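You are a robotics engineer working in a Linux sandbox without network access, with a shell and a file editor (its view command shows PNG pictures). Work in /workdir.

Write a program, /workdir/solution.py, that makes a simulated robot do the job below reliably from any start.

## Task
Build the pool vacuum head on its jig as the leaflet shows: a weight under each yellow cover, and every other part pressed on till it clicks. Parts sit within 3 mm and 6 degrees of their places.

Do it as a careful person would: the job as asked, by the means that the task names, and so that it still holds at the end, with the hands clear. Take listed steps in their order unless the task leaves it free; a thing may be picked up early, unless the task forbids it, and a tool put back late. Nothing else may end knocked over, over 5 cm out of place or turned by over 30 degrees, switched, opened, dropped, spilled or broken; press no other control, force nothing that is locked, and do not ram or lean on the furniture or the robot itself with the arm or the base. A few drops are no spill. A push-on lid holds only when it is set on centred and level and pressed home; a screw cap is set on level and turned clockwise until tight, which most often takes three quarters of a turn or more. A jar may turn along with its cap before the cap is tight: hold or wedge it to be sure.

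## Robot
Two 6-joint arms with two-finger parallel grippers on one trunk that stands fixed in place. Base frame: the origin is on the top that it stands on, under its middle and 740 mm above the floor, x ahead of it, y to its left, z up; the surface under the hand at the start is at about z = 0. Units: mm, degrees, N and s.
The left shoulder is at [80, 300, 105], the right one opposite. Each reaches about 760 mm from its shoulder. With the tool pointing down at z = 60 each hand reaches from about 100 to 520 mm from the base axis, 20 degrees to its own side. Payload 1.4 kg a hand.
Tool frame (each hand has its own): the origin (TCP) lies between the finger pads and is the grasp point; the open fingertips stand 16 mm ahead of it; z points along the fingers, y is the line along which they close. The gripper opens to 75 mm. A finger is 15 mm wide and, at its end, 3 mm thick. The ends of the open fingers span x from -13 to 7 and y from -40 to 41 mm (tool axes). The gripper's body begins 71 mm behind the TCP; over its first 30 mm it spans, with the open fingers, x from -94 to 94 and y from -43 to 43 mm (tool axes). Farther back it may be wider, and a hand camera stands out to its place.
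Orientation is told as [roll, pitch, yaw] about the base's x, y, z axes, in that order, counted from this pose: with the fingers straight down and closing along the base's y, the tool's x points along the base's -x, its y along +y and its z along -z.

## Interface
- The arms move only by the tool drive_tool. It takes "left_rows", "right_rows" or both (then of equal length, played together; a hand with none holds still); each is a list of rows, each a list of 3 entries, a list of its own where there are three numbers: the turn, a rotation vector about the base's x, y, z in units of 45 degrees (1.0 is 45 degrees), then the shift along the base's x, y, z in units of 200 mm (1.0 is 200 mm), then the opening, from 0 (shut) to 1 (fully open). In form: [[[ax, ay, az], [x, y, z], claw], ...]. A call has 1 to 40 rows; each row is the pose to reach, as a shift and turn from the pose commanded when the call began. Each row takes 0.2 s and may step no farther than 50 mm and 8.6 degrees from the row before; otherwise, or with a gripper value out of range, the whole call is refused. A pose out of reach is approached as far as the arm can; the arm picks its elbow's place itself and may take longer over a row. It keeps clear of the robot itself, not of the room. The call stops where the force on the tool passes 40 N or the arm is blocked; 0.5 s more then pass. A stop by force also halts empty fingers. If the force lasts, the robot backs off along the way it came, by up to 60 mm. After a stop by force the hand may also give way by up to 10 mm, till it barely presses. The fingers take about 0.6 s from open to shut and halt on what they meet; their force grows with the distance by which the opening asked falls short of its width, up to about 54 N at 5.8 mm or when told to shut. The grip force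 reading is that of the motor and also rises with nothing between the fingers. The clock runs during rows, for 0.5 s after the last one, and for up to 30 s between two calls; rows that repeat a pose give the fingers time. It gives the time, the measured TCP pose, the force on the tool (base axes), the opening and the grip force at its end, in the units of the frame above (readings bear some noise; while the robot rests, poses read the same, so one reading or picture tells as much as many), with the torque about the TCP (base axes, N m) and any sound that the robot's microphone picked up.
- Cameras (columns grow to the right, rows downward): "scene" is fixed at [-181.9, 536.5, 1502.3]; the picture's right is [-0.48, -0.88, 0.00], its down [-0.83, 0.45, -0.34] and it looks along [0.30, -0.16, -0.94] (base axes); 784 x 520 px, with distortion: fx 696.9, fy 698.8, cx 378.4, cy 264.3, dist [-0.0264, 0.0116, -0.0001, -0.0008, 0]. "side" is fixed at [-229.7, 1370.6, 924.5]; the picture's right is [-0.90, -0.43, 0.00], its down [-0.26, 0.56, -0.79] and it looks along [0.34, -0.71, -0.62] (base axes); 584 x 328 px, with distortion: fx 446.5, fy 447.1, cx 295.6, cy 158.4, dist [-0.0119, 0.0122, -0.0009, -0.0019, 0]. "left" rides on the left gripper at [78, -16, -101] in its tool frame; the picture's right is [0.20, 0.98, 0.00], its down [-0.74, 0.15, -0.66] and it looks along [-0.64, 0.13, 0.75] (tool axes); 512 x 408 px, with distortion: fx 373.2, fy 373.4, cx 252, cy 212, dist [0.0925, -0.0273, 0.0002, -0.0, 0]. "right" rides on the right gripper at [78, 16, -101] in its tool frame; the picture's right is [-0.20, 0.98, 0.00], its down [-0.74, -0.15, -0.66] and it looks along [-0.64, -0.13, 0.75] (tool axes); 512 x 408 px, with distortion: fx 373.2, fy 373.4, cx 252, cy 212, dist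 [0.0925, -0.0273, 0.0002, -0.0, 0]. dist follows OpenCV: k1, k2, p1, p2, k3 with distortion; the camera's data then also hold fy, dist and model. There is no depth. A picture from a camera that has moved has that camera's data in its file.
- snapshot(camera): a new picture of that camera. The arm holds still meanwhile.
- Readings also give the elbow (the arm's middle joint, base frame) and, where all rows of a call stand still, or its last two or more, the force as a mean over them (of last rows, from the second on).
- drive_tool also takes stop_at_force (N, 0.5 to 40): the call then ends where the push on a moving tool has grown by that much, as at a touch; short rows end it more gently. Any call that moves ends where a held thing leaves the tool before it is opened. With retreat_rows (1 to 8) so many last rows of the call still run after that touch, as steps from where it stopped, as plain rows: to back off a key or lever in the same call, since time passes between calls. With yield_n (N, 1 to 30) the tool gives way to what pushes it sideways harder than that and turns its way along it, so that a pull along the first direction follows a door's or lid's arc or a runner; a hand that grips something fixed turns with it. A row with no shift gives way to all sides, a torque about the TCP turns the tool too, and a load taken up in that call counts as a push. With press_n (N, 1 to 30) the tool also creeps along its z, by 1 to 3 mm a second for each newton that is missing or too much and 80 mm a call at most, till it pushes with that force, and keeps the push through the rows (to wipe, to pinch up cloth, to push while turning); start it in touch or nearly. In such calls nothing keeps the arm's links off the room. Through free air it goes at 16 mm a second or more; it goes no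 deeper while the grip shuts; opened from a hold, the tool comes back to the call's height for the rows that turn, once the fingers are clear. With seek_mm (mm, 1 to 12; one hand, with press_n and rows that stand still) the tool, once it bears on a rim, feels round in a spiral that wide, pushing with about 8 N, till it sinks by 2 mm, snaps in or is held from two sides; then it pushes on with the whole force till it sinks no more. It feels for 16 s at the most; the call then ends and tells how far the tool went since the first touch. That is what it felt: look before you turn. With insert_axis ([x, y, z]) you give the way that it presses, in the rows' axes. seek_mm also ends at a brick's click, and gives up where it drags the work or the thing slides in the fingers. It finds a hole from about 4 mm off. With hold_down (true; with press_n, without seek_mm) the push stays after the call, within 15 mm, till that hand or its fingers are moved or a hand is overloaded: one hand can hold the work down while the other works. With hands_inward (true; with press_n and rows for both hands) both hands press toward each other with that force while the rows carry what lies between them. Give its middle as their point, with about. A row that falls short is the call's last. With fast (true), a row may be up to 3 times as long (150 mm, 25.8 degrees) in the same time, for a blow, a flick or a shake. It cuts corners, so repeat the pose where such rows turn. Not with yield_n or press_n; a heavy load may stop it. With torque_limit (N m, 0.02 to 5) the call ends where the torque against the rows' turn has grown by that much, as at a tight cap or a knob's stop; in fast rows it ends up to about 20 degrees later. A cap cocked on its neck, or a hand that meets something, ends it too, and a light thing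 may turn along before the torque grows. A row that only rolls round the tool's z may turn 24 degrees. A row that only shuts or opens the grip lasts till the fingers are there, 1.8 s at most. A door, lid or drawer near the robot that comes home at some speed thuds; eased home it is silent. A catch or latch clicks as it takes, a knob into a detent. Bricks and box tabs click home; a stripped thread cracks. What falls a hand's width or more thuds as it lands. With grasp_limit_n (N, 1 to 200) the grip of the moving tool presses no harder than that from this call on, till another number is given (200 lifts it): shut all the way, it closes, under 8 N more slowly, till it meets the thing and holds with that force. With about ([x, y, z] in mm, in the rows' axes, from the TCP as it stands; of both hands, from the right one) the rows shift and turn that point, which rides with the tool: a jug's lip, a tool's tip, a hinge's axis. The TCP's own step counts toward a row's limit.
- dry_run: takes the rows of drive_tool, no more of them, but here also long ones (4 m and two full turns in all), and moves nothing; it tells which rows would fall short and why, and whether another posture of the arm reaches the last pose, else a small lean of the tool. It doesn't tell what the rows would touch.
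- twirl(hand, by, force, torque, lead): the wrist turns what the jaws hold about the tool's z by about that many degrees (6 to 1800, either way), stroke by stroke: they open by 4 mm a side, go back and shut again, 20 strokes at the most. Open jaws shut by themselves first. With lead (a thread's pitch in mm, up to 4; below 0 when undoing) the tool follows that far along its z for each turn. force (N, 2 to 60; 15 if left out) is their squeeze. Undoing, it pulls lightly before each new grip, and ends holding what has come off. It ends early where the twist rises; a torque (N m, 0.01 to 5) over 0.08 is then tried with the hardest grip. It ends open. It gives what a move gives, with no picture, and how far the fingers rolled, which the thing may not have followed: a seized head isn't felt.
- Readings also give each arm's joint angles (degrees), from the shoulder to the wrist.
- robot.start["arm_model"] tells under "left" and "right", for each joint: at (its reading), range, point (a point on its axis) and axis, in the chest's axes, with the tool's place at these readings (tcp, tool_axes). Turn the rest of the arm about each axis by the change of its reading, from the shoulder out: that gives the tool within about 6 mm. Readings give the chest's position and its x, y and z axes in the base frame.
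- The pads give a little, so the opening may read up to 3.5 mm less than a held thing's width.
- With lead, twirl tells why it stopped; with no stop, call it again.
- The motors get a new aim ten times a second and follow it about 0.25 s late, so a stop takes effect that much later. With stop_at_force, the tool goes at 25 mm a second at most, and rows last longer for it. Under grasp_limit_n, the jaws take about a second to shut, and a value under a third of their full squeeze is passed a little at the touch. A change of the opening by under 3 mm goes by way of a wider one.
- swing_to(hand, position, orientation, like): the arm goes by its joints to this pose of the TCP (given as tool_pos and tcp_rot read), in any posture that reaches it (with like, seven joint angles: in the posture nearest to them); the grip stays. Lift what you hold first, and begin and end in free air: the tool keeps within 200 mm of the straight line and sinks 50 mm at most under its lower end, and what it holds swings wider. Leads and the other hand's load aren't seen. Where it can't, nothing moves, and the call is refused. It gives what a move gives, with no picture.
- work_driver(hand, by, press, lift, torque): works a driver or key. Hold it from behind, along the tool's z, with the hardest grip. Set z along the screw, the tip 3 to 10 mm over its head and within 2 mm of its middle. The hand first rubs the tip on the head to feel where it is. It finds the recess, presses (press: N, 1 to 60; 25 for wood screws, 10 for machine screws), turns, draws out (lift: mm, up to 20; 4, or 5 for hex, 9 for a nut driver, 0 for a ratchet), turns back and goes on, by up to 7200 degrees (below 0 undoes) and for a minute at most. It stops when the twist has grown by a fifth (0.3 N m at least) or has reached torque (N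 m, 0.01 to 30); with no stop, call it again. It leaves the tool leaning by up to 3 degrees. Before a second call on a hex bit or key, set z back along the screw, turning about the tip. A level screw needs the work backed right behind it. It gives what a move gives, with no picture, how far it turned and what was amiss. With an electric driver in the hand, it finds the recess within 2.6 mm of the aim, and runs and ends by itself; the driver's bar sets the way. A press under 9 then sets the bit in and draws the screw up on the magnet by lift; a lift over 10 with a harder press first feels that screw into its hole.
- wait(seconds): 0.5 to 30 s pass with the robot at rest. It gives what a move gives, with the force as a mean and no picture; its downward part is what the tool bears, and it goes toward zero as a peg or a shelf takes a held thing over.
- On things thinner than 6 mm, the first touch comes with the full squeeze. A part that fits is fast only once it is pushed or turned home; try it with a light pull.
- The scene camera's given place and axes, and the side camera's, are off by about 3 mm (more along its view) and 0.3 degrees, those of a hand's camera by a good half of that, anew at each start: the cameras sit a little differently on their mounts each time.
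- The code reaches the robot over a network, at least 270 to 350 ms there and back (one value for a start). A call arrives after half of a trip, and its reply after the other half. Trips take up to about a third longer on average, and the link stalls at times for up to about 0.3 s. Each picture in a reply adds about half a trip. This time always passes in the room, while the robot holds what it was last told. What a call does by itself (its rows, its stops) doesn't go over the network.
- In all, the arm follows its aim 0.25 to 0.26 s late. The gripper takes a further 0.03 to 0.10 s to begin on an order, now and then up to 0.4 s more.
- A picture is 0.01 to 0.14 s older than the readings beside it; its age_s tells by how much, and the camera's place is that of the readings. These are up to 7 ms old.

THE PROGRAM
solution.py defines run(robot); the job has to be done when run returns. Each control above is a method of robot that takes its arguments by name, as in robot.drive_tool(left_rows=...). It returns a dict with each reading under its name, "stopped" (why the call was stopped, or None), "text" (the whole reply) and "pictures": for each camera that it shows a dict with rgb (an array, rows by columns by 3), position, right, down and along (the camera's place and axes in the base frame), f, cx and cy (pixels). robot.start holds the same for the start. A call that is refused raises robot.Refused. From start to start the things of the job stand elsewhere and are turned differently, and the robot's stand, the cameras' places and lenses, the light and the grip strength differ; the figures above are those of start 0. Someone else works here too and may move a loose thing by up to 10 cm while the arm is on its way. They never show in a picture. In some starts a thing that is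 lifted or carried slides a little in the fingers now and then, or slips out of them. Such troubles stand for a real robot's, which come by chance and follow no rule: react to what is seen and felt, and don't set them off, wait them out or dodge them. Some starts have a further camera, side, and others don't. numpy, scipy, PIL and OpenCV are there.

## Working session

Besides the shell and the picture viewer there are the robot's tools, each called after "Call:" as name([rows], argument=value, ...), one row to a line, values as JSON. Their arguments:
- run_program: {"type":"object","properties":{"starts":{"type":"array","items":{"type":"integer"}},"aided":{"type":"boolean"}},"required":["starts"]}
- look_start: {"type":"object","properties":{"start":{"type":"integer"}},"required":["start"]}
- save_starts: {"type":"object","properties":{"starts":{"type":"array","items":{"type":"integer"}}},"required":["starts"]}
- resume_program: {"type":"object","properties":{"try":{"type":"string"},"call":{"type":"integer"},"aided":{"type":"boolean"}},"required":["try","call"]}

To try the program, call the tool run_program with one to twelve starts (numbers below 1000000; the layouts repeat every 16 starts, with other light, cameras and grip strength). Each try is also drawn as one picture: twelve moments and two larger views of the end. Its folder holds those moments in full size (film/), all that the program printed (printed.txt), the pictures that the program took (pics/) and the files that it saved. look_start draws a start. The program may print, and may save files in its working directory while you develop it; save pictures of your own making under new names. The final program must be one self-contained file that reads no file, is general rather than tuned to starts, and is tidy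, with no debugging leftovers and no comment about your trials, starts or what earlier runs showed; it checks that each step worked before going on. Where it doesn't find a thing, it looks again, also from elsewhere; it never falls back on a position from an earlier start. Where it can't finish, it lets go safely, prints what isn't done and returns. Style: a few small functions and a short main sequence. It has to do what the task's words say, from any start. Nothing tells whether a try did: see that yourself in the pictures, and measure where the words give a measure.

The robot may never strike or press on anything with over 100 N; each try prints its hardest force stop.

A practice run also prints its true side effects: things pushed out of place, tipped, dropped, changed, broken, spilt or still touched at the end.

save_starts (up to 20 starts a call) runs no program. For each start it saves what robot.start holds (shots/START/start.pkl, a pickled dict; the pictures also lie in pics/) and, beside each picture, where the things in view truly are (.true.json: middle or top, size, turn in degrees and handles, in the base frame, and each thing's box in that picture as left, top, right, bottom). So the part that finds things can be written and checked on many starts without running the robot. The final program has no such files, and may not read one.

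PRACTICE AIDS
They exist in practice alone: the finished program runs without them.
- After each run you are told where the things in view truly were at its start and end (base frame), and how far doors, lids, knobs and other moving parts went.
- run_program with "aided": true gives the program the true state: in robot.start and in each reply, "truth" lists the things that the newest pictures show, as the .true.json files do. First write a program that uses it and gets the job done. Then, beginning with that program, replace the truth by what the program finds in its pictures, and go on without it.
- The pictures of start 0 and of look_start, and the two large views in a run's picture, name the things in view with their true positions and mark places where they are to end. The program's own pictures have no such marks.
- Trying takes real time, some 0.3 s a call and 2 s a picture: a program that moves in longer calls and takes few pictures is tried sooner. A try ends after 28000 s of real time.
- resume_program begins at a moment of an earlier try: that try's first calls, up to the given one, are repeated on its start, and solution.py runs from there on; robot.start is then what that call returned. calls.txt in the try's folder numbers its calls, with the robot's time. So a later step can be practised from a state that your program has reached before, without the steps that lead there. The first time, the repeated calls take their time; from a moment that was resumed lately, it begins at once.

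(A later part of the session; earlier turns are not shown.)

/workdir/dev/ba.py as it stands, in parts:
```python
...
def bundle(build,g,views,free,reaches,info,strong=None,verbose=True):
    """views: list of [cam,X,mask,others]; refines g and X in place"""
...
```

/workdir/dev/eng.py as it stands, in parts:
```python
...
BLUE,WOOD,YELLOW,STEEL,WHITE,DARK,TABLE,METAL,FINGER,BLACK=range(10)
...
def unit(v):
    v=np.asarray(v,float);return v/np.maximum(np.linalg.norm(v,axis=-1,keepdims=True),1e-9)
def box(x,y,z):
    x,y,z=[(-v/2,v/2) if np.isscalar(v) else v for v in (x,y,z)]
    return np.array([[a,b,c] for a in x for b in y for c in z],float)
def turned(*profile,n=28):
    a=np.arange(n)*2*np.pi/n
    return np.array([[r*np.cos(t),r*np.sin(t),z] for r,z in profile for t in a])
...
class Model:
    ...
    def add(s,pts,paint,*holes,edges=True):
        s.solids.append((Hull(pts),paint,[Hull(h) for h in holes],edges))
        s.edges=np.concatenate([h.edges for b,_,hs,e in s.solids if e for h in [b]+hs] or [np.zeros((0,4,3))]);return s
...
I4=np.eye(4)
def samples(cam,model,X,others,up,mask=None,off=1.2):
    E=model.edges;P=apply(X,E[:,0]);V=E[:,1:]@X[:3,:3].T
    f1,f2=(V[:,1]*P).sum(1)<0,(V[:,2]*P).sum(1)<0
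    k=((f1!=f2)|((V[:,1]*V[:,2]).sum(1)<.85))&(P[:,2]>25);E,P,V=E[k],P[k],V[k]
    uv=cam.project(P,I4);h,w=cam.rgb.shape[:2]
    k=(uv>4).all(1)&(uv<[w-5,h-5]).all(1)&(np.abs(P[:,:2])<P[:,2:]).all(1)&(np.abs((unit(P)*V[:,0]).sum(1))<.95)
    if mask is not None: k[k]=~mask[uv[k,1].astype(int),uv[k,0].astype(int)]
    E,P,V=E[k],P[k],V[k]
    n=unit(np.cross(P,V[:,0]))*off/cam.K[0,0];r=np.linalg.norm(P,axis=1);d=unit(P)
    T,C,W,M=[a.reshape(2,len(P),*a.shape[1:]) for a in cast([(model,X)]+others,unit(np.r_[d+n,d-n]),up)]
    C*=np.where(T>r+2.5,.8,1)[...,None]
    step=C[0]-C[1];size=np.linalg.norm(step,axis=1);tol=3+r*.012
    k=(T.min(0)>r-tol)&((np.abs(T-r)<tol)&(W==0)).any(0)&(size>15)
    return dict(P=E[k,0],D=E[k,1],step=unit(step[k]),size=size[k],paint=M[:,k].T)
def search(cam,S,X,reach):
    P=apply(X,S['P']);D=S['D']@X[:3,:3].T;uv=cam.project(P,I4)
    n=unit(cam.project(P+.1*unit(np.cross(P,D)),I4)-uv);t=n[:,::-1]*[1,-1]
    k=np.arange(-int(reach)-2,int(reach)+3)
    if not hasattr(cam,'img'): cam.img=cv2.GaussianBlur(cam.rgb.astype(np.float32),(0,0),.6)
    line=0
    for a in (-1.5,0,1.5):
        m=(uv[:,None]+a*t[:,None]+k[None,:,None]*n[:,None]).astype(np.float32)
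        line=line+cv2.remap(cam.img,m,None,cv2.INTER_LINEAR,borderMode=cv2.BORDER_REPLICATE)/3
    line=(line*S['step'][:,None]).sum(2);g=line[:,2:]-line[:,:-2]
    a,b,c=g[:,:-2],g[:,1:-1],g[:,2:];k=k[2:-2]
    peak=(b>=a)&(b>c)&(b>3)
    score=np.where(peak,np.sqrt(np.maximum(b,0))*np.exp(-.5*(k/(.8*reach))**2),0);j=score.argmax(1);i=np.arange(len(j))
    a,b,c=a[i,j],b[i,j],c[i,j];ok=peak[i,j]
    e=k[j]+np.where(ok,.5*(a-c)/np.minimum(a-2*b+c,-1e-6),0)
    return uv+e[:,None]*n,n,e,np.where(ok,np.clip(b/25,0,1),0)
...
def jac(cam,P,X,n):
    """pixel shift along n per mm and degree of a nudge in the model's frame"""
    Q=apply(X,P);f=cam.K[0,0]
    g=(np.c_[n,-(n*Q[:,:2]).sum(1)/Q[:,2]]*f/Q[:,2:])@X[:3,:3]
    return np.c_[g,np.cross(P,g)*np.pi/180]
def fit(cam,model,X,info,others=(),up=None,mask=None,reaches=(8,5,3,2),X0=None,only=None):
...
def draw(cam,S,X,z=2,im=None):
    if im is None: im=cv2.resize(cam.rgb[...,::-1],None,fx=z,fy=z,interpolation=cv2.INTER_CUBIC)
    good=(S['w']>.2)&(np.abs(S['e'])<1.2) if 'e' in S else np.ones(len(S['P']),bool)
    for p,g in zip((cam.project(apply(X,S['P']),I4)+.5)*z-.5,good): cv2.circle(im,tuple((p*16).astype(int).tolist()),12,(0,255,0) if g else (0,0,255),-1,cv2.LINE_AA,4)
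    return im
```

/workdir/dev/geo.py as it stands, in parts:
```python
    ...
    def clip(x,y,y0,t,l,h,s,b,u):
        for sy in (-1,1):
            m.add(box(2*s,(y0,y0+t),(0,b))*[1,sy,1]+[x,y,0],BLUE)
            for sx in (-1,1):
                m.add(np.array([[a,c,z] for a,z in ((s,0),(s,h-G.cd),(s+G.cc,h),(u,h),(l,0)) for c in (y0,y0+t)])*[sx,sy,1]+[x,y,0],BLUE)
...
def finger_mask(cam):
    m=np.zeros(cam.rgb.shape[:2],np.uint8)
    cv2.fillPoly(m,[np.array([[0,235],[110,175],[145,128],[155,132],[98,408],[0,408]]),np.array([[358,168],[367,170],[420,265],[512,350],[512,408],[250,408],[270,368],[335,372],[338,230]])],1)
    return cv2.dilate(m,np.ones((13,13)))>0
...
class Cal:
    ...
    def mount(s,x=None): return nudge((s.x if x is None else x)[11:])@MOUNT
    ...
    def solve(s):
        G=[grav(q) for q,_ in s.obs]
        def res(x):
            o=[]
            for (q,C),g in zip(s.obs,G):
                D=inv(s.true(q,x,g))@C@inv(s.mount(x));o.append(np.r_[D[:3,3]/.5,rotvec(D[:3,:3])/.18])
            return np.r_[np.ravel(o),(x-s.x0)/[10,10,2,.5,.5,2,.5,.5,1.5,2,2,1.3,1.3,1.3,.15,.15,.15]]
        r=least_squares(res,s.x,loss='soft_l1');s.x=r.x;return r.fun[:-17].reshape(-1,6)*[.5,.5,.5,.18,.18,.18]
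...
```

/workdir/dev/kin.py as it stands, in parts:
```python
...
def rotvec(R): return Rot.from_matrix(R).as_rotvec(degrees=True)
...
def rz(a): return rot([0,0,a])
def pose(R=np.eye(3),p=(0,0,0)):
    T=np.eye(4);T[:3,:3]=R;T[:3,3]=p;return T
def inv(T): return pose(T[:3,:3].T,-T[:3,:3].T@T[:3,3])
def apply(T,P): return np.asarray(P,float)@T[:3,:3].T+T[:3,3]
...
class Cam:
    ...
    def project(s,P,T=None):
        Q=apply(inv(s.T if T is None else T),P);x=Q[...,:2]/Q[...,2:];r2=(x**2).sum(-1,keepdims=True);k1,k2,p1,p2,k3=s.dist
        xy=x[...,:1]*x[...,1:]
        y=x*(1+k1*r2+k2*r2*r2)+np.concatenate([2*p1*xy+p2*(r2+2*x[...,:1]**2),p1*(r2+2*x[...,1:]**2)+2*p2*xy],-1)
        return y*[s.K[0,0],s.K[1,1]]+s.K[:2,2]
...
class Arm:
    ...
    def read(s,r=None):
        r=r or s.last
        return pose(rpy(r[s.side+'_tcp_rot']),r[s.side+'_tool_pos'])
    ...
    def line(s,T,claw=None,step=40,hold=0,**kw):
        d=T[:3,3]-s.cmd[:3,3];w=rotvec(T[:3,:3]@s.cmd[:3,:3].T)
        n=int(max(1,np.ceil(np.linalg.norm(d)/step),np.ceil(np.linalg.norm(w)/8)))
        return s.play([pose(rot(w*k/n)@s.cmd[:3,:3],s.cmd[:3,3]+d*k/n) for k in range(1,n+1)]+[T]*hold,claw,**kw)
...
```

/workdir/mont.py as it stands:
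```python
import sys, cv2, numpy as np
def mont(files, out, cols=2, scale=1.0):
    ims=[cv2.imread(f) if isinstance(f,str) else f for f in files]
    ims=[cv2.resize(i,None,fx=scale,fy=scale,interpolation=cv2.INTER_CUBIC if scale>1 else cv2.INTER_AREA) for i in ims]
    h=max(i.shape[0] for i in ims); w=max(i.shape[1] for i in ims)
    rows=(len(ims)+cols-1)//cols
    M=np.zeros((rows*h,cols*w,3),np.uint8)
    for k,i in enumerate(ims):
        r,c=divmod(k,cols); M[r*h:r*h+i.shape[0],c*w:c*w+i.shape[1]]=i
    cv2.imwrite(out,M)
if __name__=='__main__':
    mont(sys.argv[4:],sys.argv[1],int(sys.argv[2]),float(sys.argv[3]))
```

View /workdir/v/a.png

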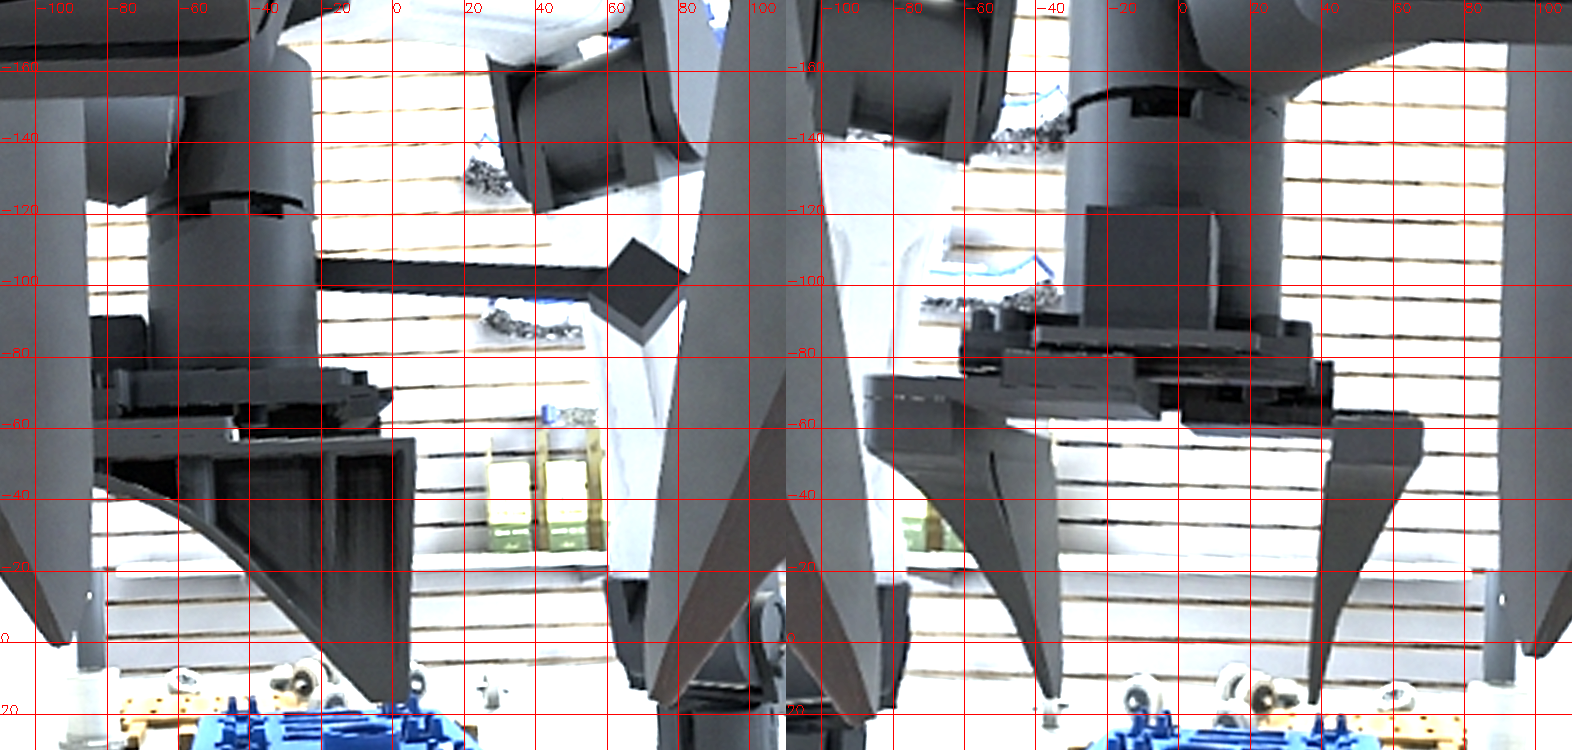

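```bash
cd /workdir; cat >> dev/geo.py <<'E'
FG=dict(z0=16,a0=-5,b0=5,t0=2.5,z1=0,a1=-22,b1=6,t1=6,a2=-45,b2=6.5,t2=12,a3=-75,b3=7,t3=25,s1=.3,s2=1,s3=2,z2=-24,z3=-50)
def finger_model(g=FG,gap=75):
    sec=lambda k,z:box((g[f'a{k}'],g[f'b{k}']),(g.get(f's{k}',0),g[f't{k}']),(z,z))+[0,gap/2,0]
    S=[sec(k,g[f'z{k}']) for k in range(4)]+[sec(3,-64)];m=Model()
    for s in (1,-1):
        for a,b in zip(S,S[1:]): m.add(np.r_[a,b]*[1,s,1],FINGER)
    return m
WG=dict(r=18,w=7,cw=2,cr=2,hr=11,hw=7.3,ar=3,al=15,mid=.01)
def wheel_model(g=WG):
    r,w=g['r'],g['w'];sym=lambda *p:turned(*[(a,s*b) for a,b in p for s in(1,-1)])
    return Model().add(sym((r,w-g['cw']),(r-g['cr'],w)),WHITE).add(sym((g['hr'],g['hw'])),DARK).add(turned((g['ar'],-g['al']),(g['ar'],g['al']),n=16),METAL)
CG=dict(r=19,ri=16,h=62,fr=23,f0=14,f1=19,sr=18.5)
def cuff_model(g=CG):
    return Model().add(turned((g['r'],g['f1']),(g['r'],g['h'])),WHITE,turned((g['ri'],0),(g['ri'],g['h']+.01))).add(turned((g['fr'],g['f0']),(g['fr'],g['f1'])),WHITE).add(turned((g['sr'],0),(g['sr'],g['f0'])),WHITE)
HG=dict(r=14,ri=11,h=130,lx=10,ly=10,lh=28,pz=9,pr=3.5,pl=19,bz=104,br=4,by=14)
def handle_model(g=HG):
    m=Model().add(turned((g['r'],g['lh']),(g['r'],g['h'])),DARK,turned((g['ri'],60),(g['ri'],g['h']+.01))).add(box(2*g['lx'],2*g['ly'],(0,g['lh'])),DARK)
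    m.add(turned((g['pr'],-g['pl']),(g['pr'],g['pl']),n=16)@rx(90)+[0,0,g['pz']],METAL)
    for s in(1,-1): m.add(turned((g['br'],12),(g['br'],g['by']+1),(g['br']/2,g['by']+3),n=16)@rx(90*s)+[0,0,g['bz']],WHITE)
    return m
def box_model(l,w,h,paint): return Model().add(box(l,w,h),paint)
E
cat > t10.py <<'E'
import sys;sys.path.insert(0,'dev')
from geo import *
from ba import *
import pickle
from mont import mont
L,R=pickle.load(open('runs/006_start0/log.pkl','rb'))
def cam_of(l): c=Cam(l['pic']);c.T=l['T'];return c
cal=Cal();cal.x=L[-1]['cal']
def I(*s): return np.diag(1/np.array(s,float)**2)
ims=[]
def crop(cam,S,X,z=3,w=130,h=130):
    c=cam.project(apply(X,S['P']),I4).mean(0);im=draw(cam,S,X,z);im=cv2.getRectSubPix(im,(int(w*z),int(h*z)),tuple((c*z).tolist()));return im[::-1,::-1]
def best(cam,M,Ts,info,mask,reaches=(12,8,5,3,2)):
    out=[]
    for T in Ts:
        X=inv(cam.T)@T;X,s,S,H=fit(cam,M,X,info,mask=mask,reaches=reaches);out.append((s,X,S))
    return max(out,key=lambda a:a[0])
sh=[pose(p=[a,b,0]) for a in(-4,4) for b in(-4,4)]
views=[]
for l in L:
    if l['tag'] in('wheel','lying'):
        cam=cam_of(l);mask=finger_mask(cam)
        Ts=[d@pose(rz(-173)@ry(90+t),[103,664,18]) for t in(-10,10) for d in sh] if l['tag']=='wheel' else [d@pose(rz(y)@ry(27),[383,773,14]) for y in(55,235) for d in sh]
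        s,X,S=best(cam,wheel_model(),Ts,I(5,5,5,8,8,1),mask);views.append([cam,X,mask,[]])
g=bundle(wheel_model,dict(WG),views,'w cw cr hr ar al'.split(),(3,3,2,2,2),I(5,5,5,8,8,1),verbose=False);print(g)
for cam,X,mask,_ in views:
    X,s,S,H=fit(cam,wheel_model(g),X,I(5,5,5,8,8,1),mask=mask,reaches=(2,));T=cam.T@X;print('%.2f'%s,T[:3,3],T[:3,2],np.degrees(np.arcsin(T[2,2])),np.linalg.norm(X[:3,3]));ims.append(crop(cam,S,X,2.6,150,150))
for tag,build,G,p,yaws,free in (('cuff',cuff_model,CG,[430,445,0],[0],'r ri h fr f0 f1 sr'),('handle',handle_model,HG,[472,758,0],range(0,180,30),'r h lx ly lh pz pr pl bz')):
    views=[]
    for l in L:
        if l['tag']==tag:
            cam=cam_of(l);mask=finger_mask(cam)
            s,X,S=best(cam,build(),[d@pose(rz(y),p) for y in yaws for d in sh],I(8,8,2,.5,.5,20),mask,(20,12,8,5,3));views.append([cam,X,mask,[]])
    g=dict(G)
    for it in range(5):
        for v in views:
            T=v[0].T@v[1];v[1]=inv(v[0].T)@pose(rz(rotvec(T[:3,:3])[2]),[*T[:2,3],0])
        g=bundle(build,g,views,free.split(),(5-it//2,),I(8,8,.3,.2,.2,20),verbose=False)
    print(g)
    for k,(cam,X,mask,_) in enumerate(views):
        X,s,S,H=fit(cam,build(g),X,I(5,5,.3,.2,.2,5),mask=mask,reaches=(2,));T=cam.T@X;print('%.2f'%s,T[:3,3],rotvec(T[:3,:3]))
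        if tag=='cuff' or k>1: ims.append(crop(cam,S,X,390/(170 if tag=='cuff' else 240),*[170 if tag=='cuff' else 240]*2))
mont(ims,'v/a.png',4)
E
time python3 t10.py
```

```text
{'r': 18, 'w': 7.24, 'cw': 2.24, 'cr': 1.97, 'hr': 11.27, 'hw': 7.3, 'ar': 3.2, 'al': 14.94, 'mid': 0.01}
0.52 [106.29 657.99  24.9 ] [-0.99 -0.12 -0.09] -4.95740347452718 135.31011683628248
0.56 [105.76 654.89  23.58] [-0.99 -0.12 -0.08] -4.82237972216155 131.30280818678546
0.71 [100.46 659.5   21.51] [-0.99 -0.12 -0.07] -3.979356765717353 136.35152989854595
0.52 [111.35 656.07  23.47] [-0.99 -0.11 -0.09] -4.889098273341571 128.74503492012533
0.12 [375.84 768.59  12.76] [0.17 0.28 0.95] 71.05998969401661 166.54222373278785
0.48 [387.83 769.28  13.04] [-0.23 -0.21  0.95] 71.95597949316863 170.32557599446042
{'r': 19.5, 'ri': 15.86, 'h': 62.6, 'fr': 24.63, 'f0': 15.55, 'f1': 15.61, 'sr': 19.21}
0.75 [433.41 452.58  -0.14] [ 0.1  -0.05 -7.46]
0.41 [431.49 450.79   0.03] [ 0.03 -0.   12.99]
0.37 [430.62 448.05  -0.01] [ 0.03 -0.03 33.69]
{'r': 14.09, 'ri': 11, 'h': 129.94, 'lx': 9.5, 'ly': 11.35, 'lh': 32.22, 'pz': 9.96, 'pr': 3.27, 'pl': 18.61, 'bz': 103.41, 'br': 4, 'by': 14}
0.82 [473.34 752.48   0.32] [0.1  0.16 3.49]
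0.67 [471.28 755.3   -0.65] [  -0.09    0.26 -172.19]
0.64 [475.84 752.5   -0.29] [0.06 0.35 4.69]
0.83 [471.75 752.06   0.27] [0.12 0.19 3.12]
0.68 [477.34 752.61   0.18] [0.   0.33 5.51]
real	0m34.357s
user	0m33.849s
sys	0m0.363s
```

View /workdir/v/a.png

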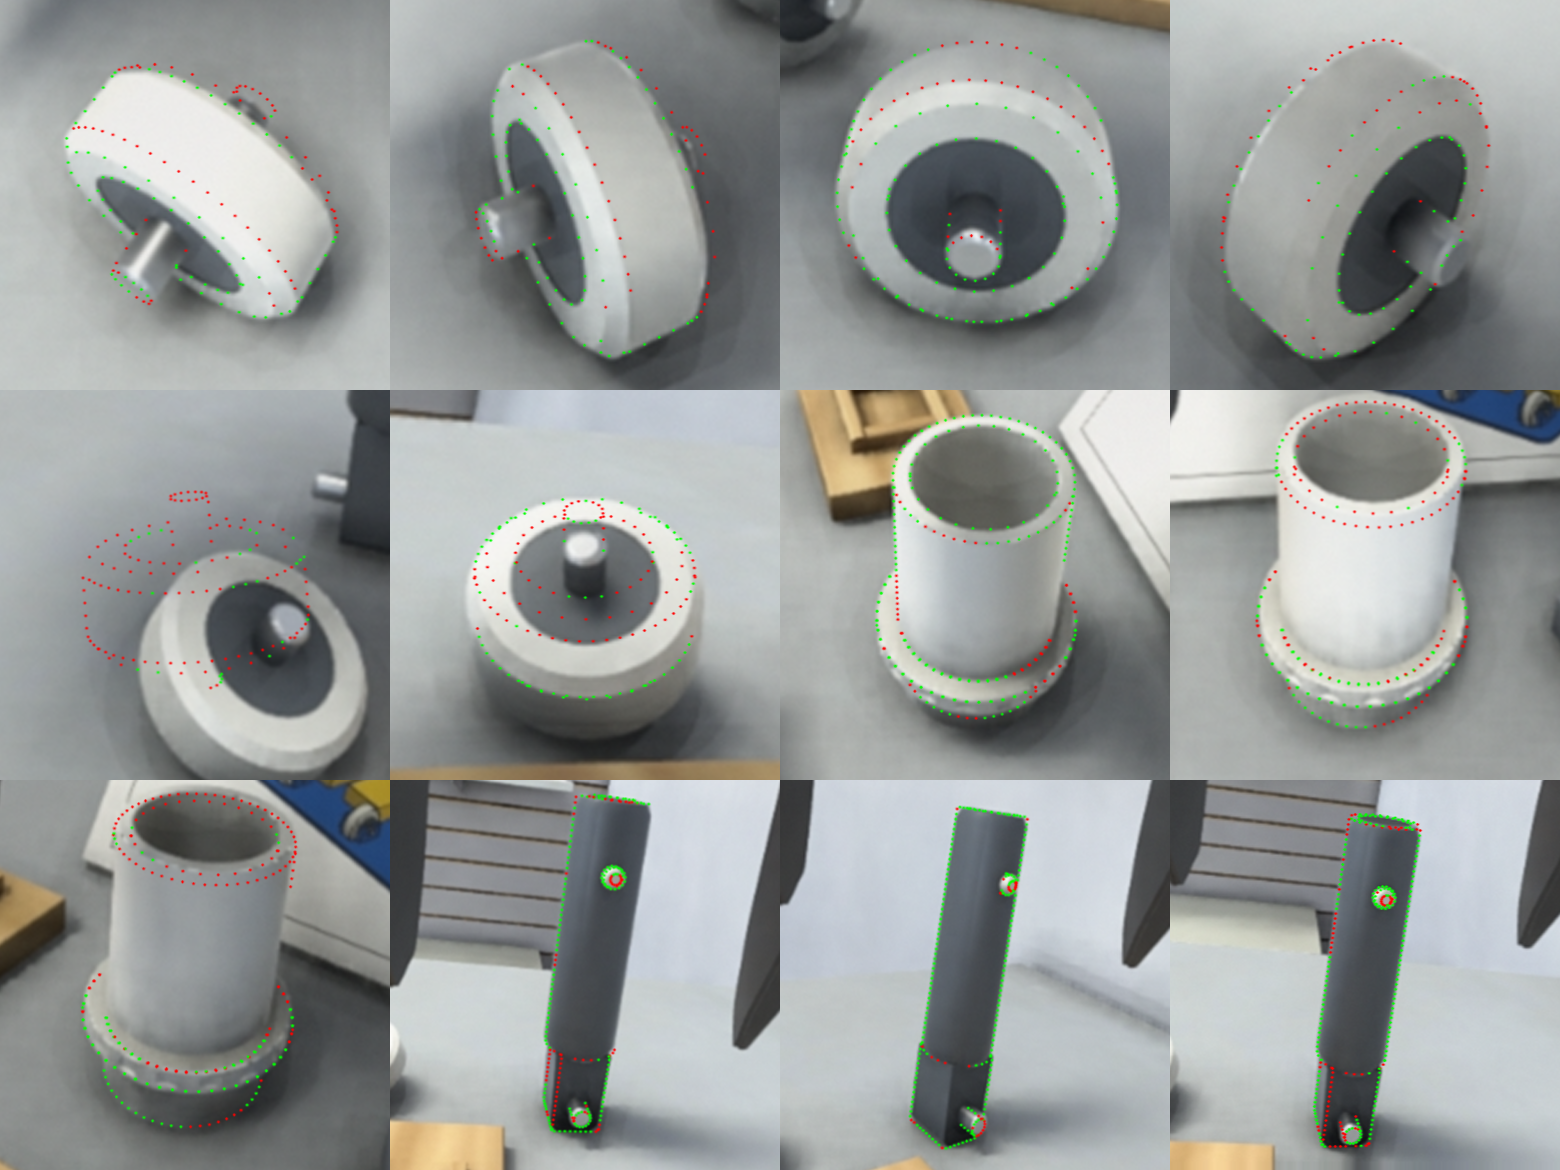

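```bash
cd /workdir; python3 - <<'E'
s=open('dev/eng.py').read()
s=s.replace("return dict(P=E[k,0],D=E[k,1],step=unit(step[k]),size=size[k],paint=M[:,k].T)","either=np.isin(M,(WHITE,STEEL,METAL,TABLE)).all(0)\n    return dict(P=E[k,0],D=E[k,1],step=unit(step[k]),size=size[k],paint=M[:,k].T,either=either[k])")
s=s.replace("g=line[:,2:]-line[:,:-2]\n","g=line[:,2:]-line[:,:-2];g=np.where(S['either'][:,None],np.maximum(g,-.7*g),g)\n")
s=s.replace("    step=C[0]-C[1];","    step=C[0]-C[1];step[np.isin(M,(WHITE,STEEL,METAL,TABLE)).all(0)&(M[0]!=M[1])]=np.where(C[0,:,:1]>C[1,:,:1],30,-30)[np.isin(M,(WHITE,STEEL,METAL,TABLE)).all(0)&(M[0]!=M[1])];")
open('dev/eng.py','w').write(s)
E
cat > t11.py <<'E'
exec(open('t10.py').read().split("views=[]")[0])
poses=pickle.load(open('poses2.pkl','rb'))
cover=box_model(42,70,18,YELLOW);weight=box_model(28,56,14,STEEL)
for s in (0,6):
    L4,_=pickle.load(open(f'runs/004_start{s}/log.pkl','rb'));P0=pose(p=[270,347,22] if s==0 else [315,400,22]);zs=[]
    for k in range(36):
        cam=Cam(L4[k]['pic']);cam.T=P0@inv(poses[s,k][0]);mask=finger_mask(cam)
        for t in L4[k]['truth']:
            if 'wheel' in t['name']: continue
            M=cover if 'cover' in t['name'] else weight;X=inv(cam.T)@pose(rz(t['yaw']),t['centre']);uv=cam.project(apply(X,box(*t['size'])),I4)
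            if X[2,3]<50 or X[2,3]>330 or (uv<5).any() or (uv>[505,400]).any() or mask[uv[:,1].astype(int),uv[:,0].astype(int)].any(): continue
            sc,X,S=best(cam,M,[d@cam.T@X for d in sh],I(8,8,4,.2,.2,3),mask);T=cam.T@X
            if sc>.7: print(s,k,t['name'],'%.2f'%sc,T[:3,3]-t['centre'],X[2,3].round())
views=[[cam_of(l),inv(cal.mount()),l['gap']] for l in L if l['tag']=='gap']
import ba
g=dict(FG);free=[a for a in g if a not in('z0','z1','z2','z3')]
for reach in (14,12,10,8,6,5,4,3,3,2):
    A=np.eye(len(free))*1.;b=np.zeros(len(free));sc=[]
    for cam,X,gap in views[:5]:
        M=finger_model(g,gap);S=samples(cam,M,X,[],cam.T[2,:3]);k=(S['paint']==TABLE).any(1)&(S['P'][:,2]>-55);S={a:v[k] for a,v in S.items()}
        S['step'][:]=np.sign(S['step'][:,:1])*unit([.2,.5,.9])
        key=lambda m:np.c_[m.edges[:,0],3*(m.edges[:,2]+m.edges[:,3])];i0=cKDTree(np.c_[M.edges[:,0],M.edges[:,1]]).query(np.c_[S['P'],S['D']])[1];dP=[]
        for a in free:
            M2=finger_model({**g,a:g[a]+.013},gap);d,i=cKDTree(key(M2)).query(key(M)[i0]);D=(M2.edges[i,0]-S['P'])/.013;D[d>.06]=0;dP.append(D)
        q,n,e,w=search(cam,S,X,reach);J=jac(cam,S['P'],X,n);W=w/(1+(e/(.35*reach))**2);G=np.einsum('ij,ijk->ik',J[:,:3],np.stack(dP,-1))
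        A+=G.T@(G*W[:,None]);b+=G.T@(W*e);sc.append(np.mean(np.abs(e)[w>0]<1.2))
    for a,x in zip(free,np.clip(np.linalg.solve(A,b),-2,2)): g[a]=round(float(g[a]+x),2)
print(g,np.mean(sc))
ims=[]
for cam,X,gap in views[0:6:2]:
    S=samples(cam,finger_model(g,gap),X,[],cam.T[2,:3]);ims.append(draw(cam,S,X,1.1)[100:])
mont(ims,'v/a.png',3)
E
time python3 t11.py
```

```text
0 2 steel weight 0.82 [ 4.98 -2.67 -3.55] 282.0
0 3 steel weight 0.89 [ 5.1  -2.74 -3.29] 323.0
0 32 weight cover 0.88 [ 6.32 -3.9  -4.51] 323.0
0 33 steel weight 0.74 [ 4.31 -1.69 -2.82] 301.0
0 34 steel weight 0.78 [ 4.5  -2.63 -3.37] 256.0
6 3 weight cover 0.96 [ 0.36 -0.2  -3.5 ] 332.0
6 5 steel weight 0.79 [ 0.44 -0.51 -3.36] 270.0
6 33 steel weight 0.92 [-0.03 -0.02 -4.28] 331.0
6 34 steel weight 0.95 [ 0.93  0.01 -3.9 ] 266.0
{'z0': 16, 'a0': -1.84, 'b0': 5.51, 't0': 3.26, 'z1': 0, 'a1': -16.68, 'b1': 7.24, 't1': 4.19, 'a2': -37.82, 'b2': 8.09, 't2': 10.38, 'a3': -62.74, 'b3': 6.46, 't3': 23.3, 's1': -0.16, 's2': 1.26, 's3': 3.01, 'z2': -24, 'z3': -50} 0.8474860439848637
real	0m54.429s
user	0m52.120s
sys	0m0.753s
```

View /workdir/v/a.png

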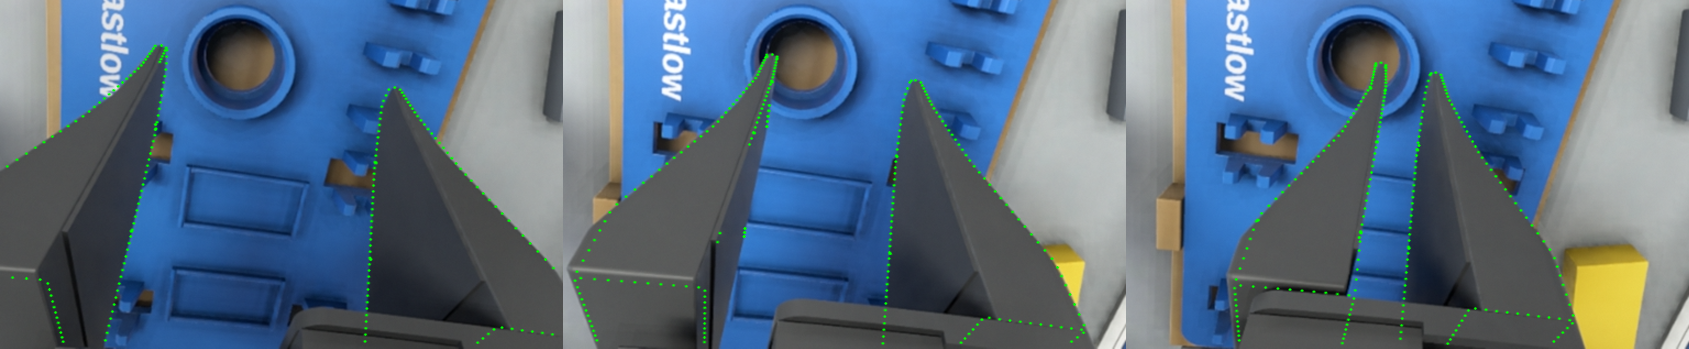

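```bash
cd /workdir; ls; ls dev runs; wc -l dev/*.py; cat dev/kin.py
```

```text
dev
mont.py
pg.pkl
pics
poses.pkl
poses2.pkl
runs
shots
solution.py
start0
t1.py
t10.py
t11.py
t2.py
t3.py
t4.py
t5.py
t6.py
t7.py
t8.py
t9.py
v
dev:
__pycache__
ba.py
eng.py
exp.py
geo.py
kin.py

runs:
002_start3
003_start0
004_start0
004_start3
004_start6
005_start0
006_start0
   23 dev/ba.py
  111 dev/eng.py
   33 dev/exp.py
  117 dev/geo.py
   97 dev/kin.py
  381 total
import os
os.environ['OMP_NUM_THREADS']=os.environ['OPENBLAS_NUM_THREADS']='1'
import numpy as np, cv2
from scipy.spatial.transform import Rotation as Rot
np.set_printoptions(precision=2,suppress=True,linewidth=170)
DOWN=np.diag([-1.,1,-1])
def rot(v):  # rotation vector in degrees
    return cv2.Rodrigues(np.radians(np.array(v,float)))[0]
def rotvec(R): return Rot.from_matrix(R).as_rotvec(degrees=True)
def rx(a): return rot([a,0,0])
def ry(a): return rot([0,a,0])
def rz(a): return rot([0,0,a])
def pose(R=np.eye(3),p=(0,0,0)):
    T=np.eye(4);T[:3,:3]=R;T[:3,3]=p;return T
def inv(T): return pose(T[:3,:3].T,-T[:3,:3].T@T[:3,3])
def apply(T,P): return np.asarray(P,float)@T[:3,:3].T+T[:3,3]
def rpy(r): return rz(r[2])@ry(r[1])@rx(r[0])@DOWN
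def tool(p,yaw=0,pitch=0,roll=0): return pose(rpy([roll,pitch,yaw]),p)
LO=np.array([-148,-88,2,-88,2,-118.]);HI=np.array([173,118,175,88,178,118.])
Q0=np.array([0,0,90,90,90,0.])
def chain(side):
    s=1 if side=='left' else -1
    P=np.array([[60,300*s,64],[80,300*s,105],[80,300*s,369],[325,300*s,429],[325,300*s,355],[325,300*s,355.]])
    A=np.array([[0,0,-s],[0,1,0],[0,1,0],[0,1,0],[s,0,0],[0,0,s]],float)
    return P,A,pose(DOWN,[281,300*s,188.7])
def fk(q,side='left',full=False):
    P,A,E=chain(side);T=np.eye(4);fr=[]
    for p,a,d in zip(P,A,np.asarray(q)-Q0):
        R=rot(a*d);T=T@pose(R,p-R@p);fr.append(T)
    return (T@E,fr) if full else T@E
def ik(T,side='left'):
    s=1 if side=='left' else -1
    W=apply(T,[-44,0,-166.3])-[60,300*s,105]
    az=np.degrees(np.arctan2(W[1],W[0]))
    M=rz(-az)@T[:3,:3]@DOWN   # = Ry(pitch) Rx(b) Rz(c)
    b=np.degrees(np.arcsin(np.clip(-M[1,2],-1,1)));pit=np.arctan2(M[0,2],M[2,2]);c=np.degrees(np.arctan2(M[1,0],M[1,1]))
    r=np.hypot(W[0],W[1])-20+74*np.sin(pit);z=W[2]+74*np.cos(pit)
    L1,L2=264,np.hypot(245,60);d=np.hypot(r,z)
    ce=(d*d-L1*L1-L2*L2)/(2*L1*L2)
    if abs(ce)>1: return None
    e=np.arccos(ce)
    q2=np.arctan2(r,z)-np.arctan2(L2*np.sin(e),L1+L2*np.cos(e))
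    q3=np.degrees(e+np.arctan2(60,245));q2=np.degrees(q2)
    return np.array([-s*az,q2,q3,np.degrees(pit)-q2-q3+180,90+s*b,s*c])
def margin(q): return -99 if q is None else min((q-LO).min(),(HI-q).min())
class Cam:
    def __init__(s,pic):
        s.rgb=pic.get('rgb');s.K=np.array([[pic['f'],0,pic['cx']],[0,pic.get('fy',pic['f']),pic['cy']],[0,0,1.]]);s.dist=np.array(pic.get('dist',np.zeros(5)),float)
        R=np.c_[pic['right'],pic['down'],pic['along']];u,_,v=np.linalg.svd(R);s.T=pose(u@v,pic['position'])
    def project(s,P,T=None):
        Q=apply(inv(s.T if T is None else T),P);x=Q[...,:2]/Q[...,2:];r2=(x**2).sum(-1,keepdims=True);k1,k2,p1,p2,k3=s.dist
        xy=x[...,:1]*x[...,1:]
        y=x*(1+k1*r2+k2*r2*r2)+np.concatenate([2*p1*xy+p2*(r2+2*x[...,:1]**2),p1*(r2+2*x[...,1:]**2)+2*p2*xy],-1)
        return y*[s.K[0,0],s.K[1,1]]+s.K[:2,2]
    def rays(s,uv):
        x=cv2.undistortPoints(np.array(uv,float).reshape(-1,1,2),s.K,s.dist).reshape(-1,2);return np.c_[x,np.ones(len(x))]
    def onplane(s,uv,z,T=None):
        T=s.T if T is None else T
        d=s.rays(uv)@T[:3,:3].T;return T[:3,3]+d*((z-T[2,3])/d[:,2])[:,None]
    def topview(s,x0,x1,y0,y1,z,res=1.,T=None):
        X,Y=np.meshgrid(np.arange(x1,x0,-res),np.arange(y1,y0,-res),indexing='ij')
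        uv=s.project(np.stack([X,Y,np.full_like(X,z,float)],-1),T).astype(np.float32)
        return cv2.remap(s.rgb,uv[...,0],uv[...,1],cv2.INTER_CUBIC)
class Arm:
    def __init__(s,robot,side):
        s.robot,s.side=robot,side; s.last=robot.start; s.cmd=s.read(); s.claw=1; s.log=[]
    def read(s,r=None):
        r=r or s.last
        return pose(rpy(r[s.side+'_tcp_rot']),r[s.side+'_tool_pos'])
    def q(s): return np.delete(np.array(s.last[s.side+'_joint angles']),2)
    def play(s,Ts,claw=None,**kw):
        if claw is not None: s.claw=claw
        for k in range(0,len(Ts),40):
            rows=[[(rotvec(T[:3,:3]@s.cmd[:3,:3].T)/45).tolist(),((T[:3,3]-s.cmd[:3,3])/200).tolist(),s.claw] for T in Ts[k:k+40]]
            r=s.robot.drive_tool(**{s.side+'_rows':rows},**kw);s.last=r
            short=[v for a,v in r.items() if 'out of reach' in a]
            s.cmd=s.read() if (r['stopped'] or short or 'press_n' in kw) else Ts[k:k+40][-1]
            extra={a:v for a,v in r.items() if not a.startswith(('left_','right_','chest','left joints','right joints')) and a not in('text','time','truth','pictures','stopped')}
            print('%.1f'%r['time'],'cmd',Ts[-1][:3,3],'read',r[s.side+'_tool_pos'],r[s.side+'_tcp_rot'],'F',r[s.side+'_ft_force'],'gap',r[s.side+'_finger_gap'],r['stopped'] or '',extra or '')
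            if r['stopped']: break
        return r
    def line(s,T,claw=None,step=40,hold=0,**kw):
        d=T[:3,3]-s.cmd[:3,3];w=rotvec(T[:3,:3]@s.cmd[:3,:3].T)
        n=int(max(1,np.ceil(np.linalg.norm(d)/step),np.ceil(np.linalg.norm(w)/8)))
        return s.play([pose(rot(w*k/n)@s.cmd[:3,:3],s.cmd[:3,3]+d*k/n) for k in range(1,n+1)]+[T]*hold,claw,**kw)
    def joint(s,T,claw=None,**kw):
        a,b=ik(s.cmd,s.side),ik(T,s.side)
        assert margin(b)>0,(T,b)
        n=1
        while True:
            Ts=[fk(a+(b-a)*k/n,s.side) for k in range(n+1)]
            if all(np.linalg.norm(A[:3,3]-B[:3,3])<45 and np.linalg.norm(rotvec(A[:3,:3]@B[:3,:3].T))<8.2 for A,B in zip(Ts,Ts[1:])): break
            n+=1
        return s.play(Ts[1:],claw,**kw)
    def snap(s,c=None,tag=''):
        c=c or s.side
        r=s.robot.snapshot(camera=c);s.log.append(dict(pic=r['pictures'][c],cam=c,tag=tag,read=s.read(),q=s.q(),cmd=s.cmd,truth=r.get('truth'),gap=s.last[s.side+'_finger_gap'],F=s.last[s.side+'_ft_force']));return Cam(r['pictures'][c])
```

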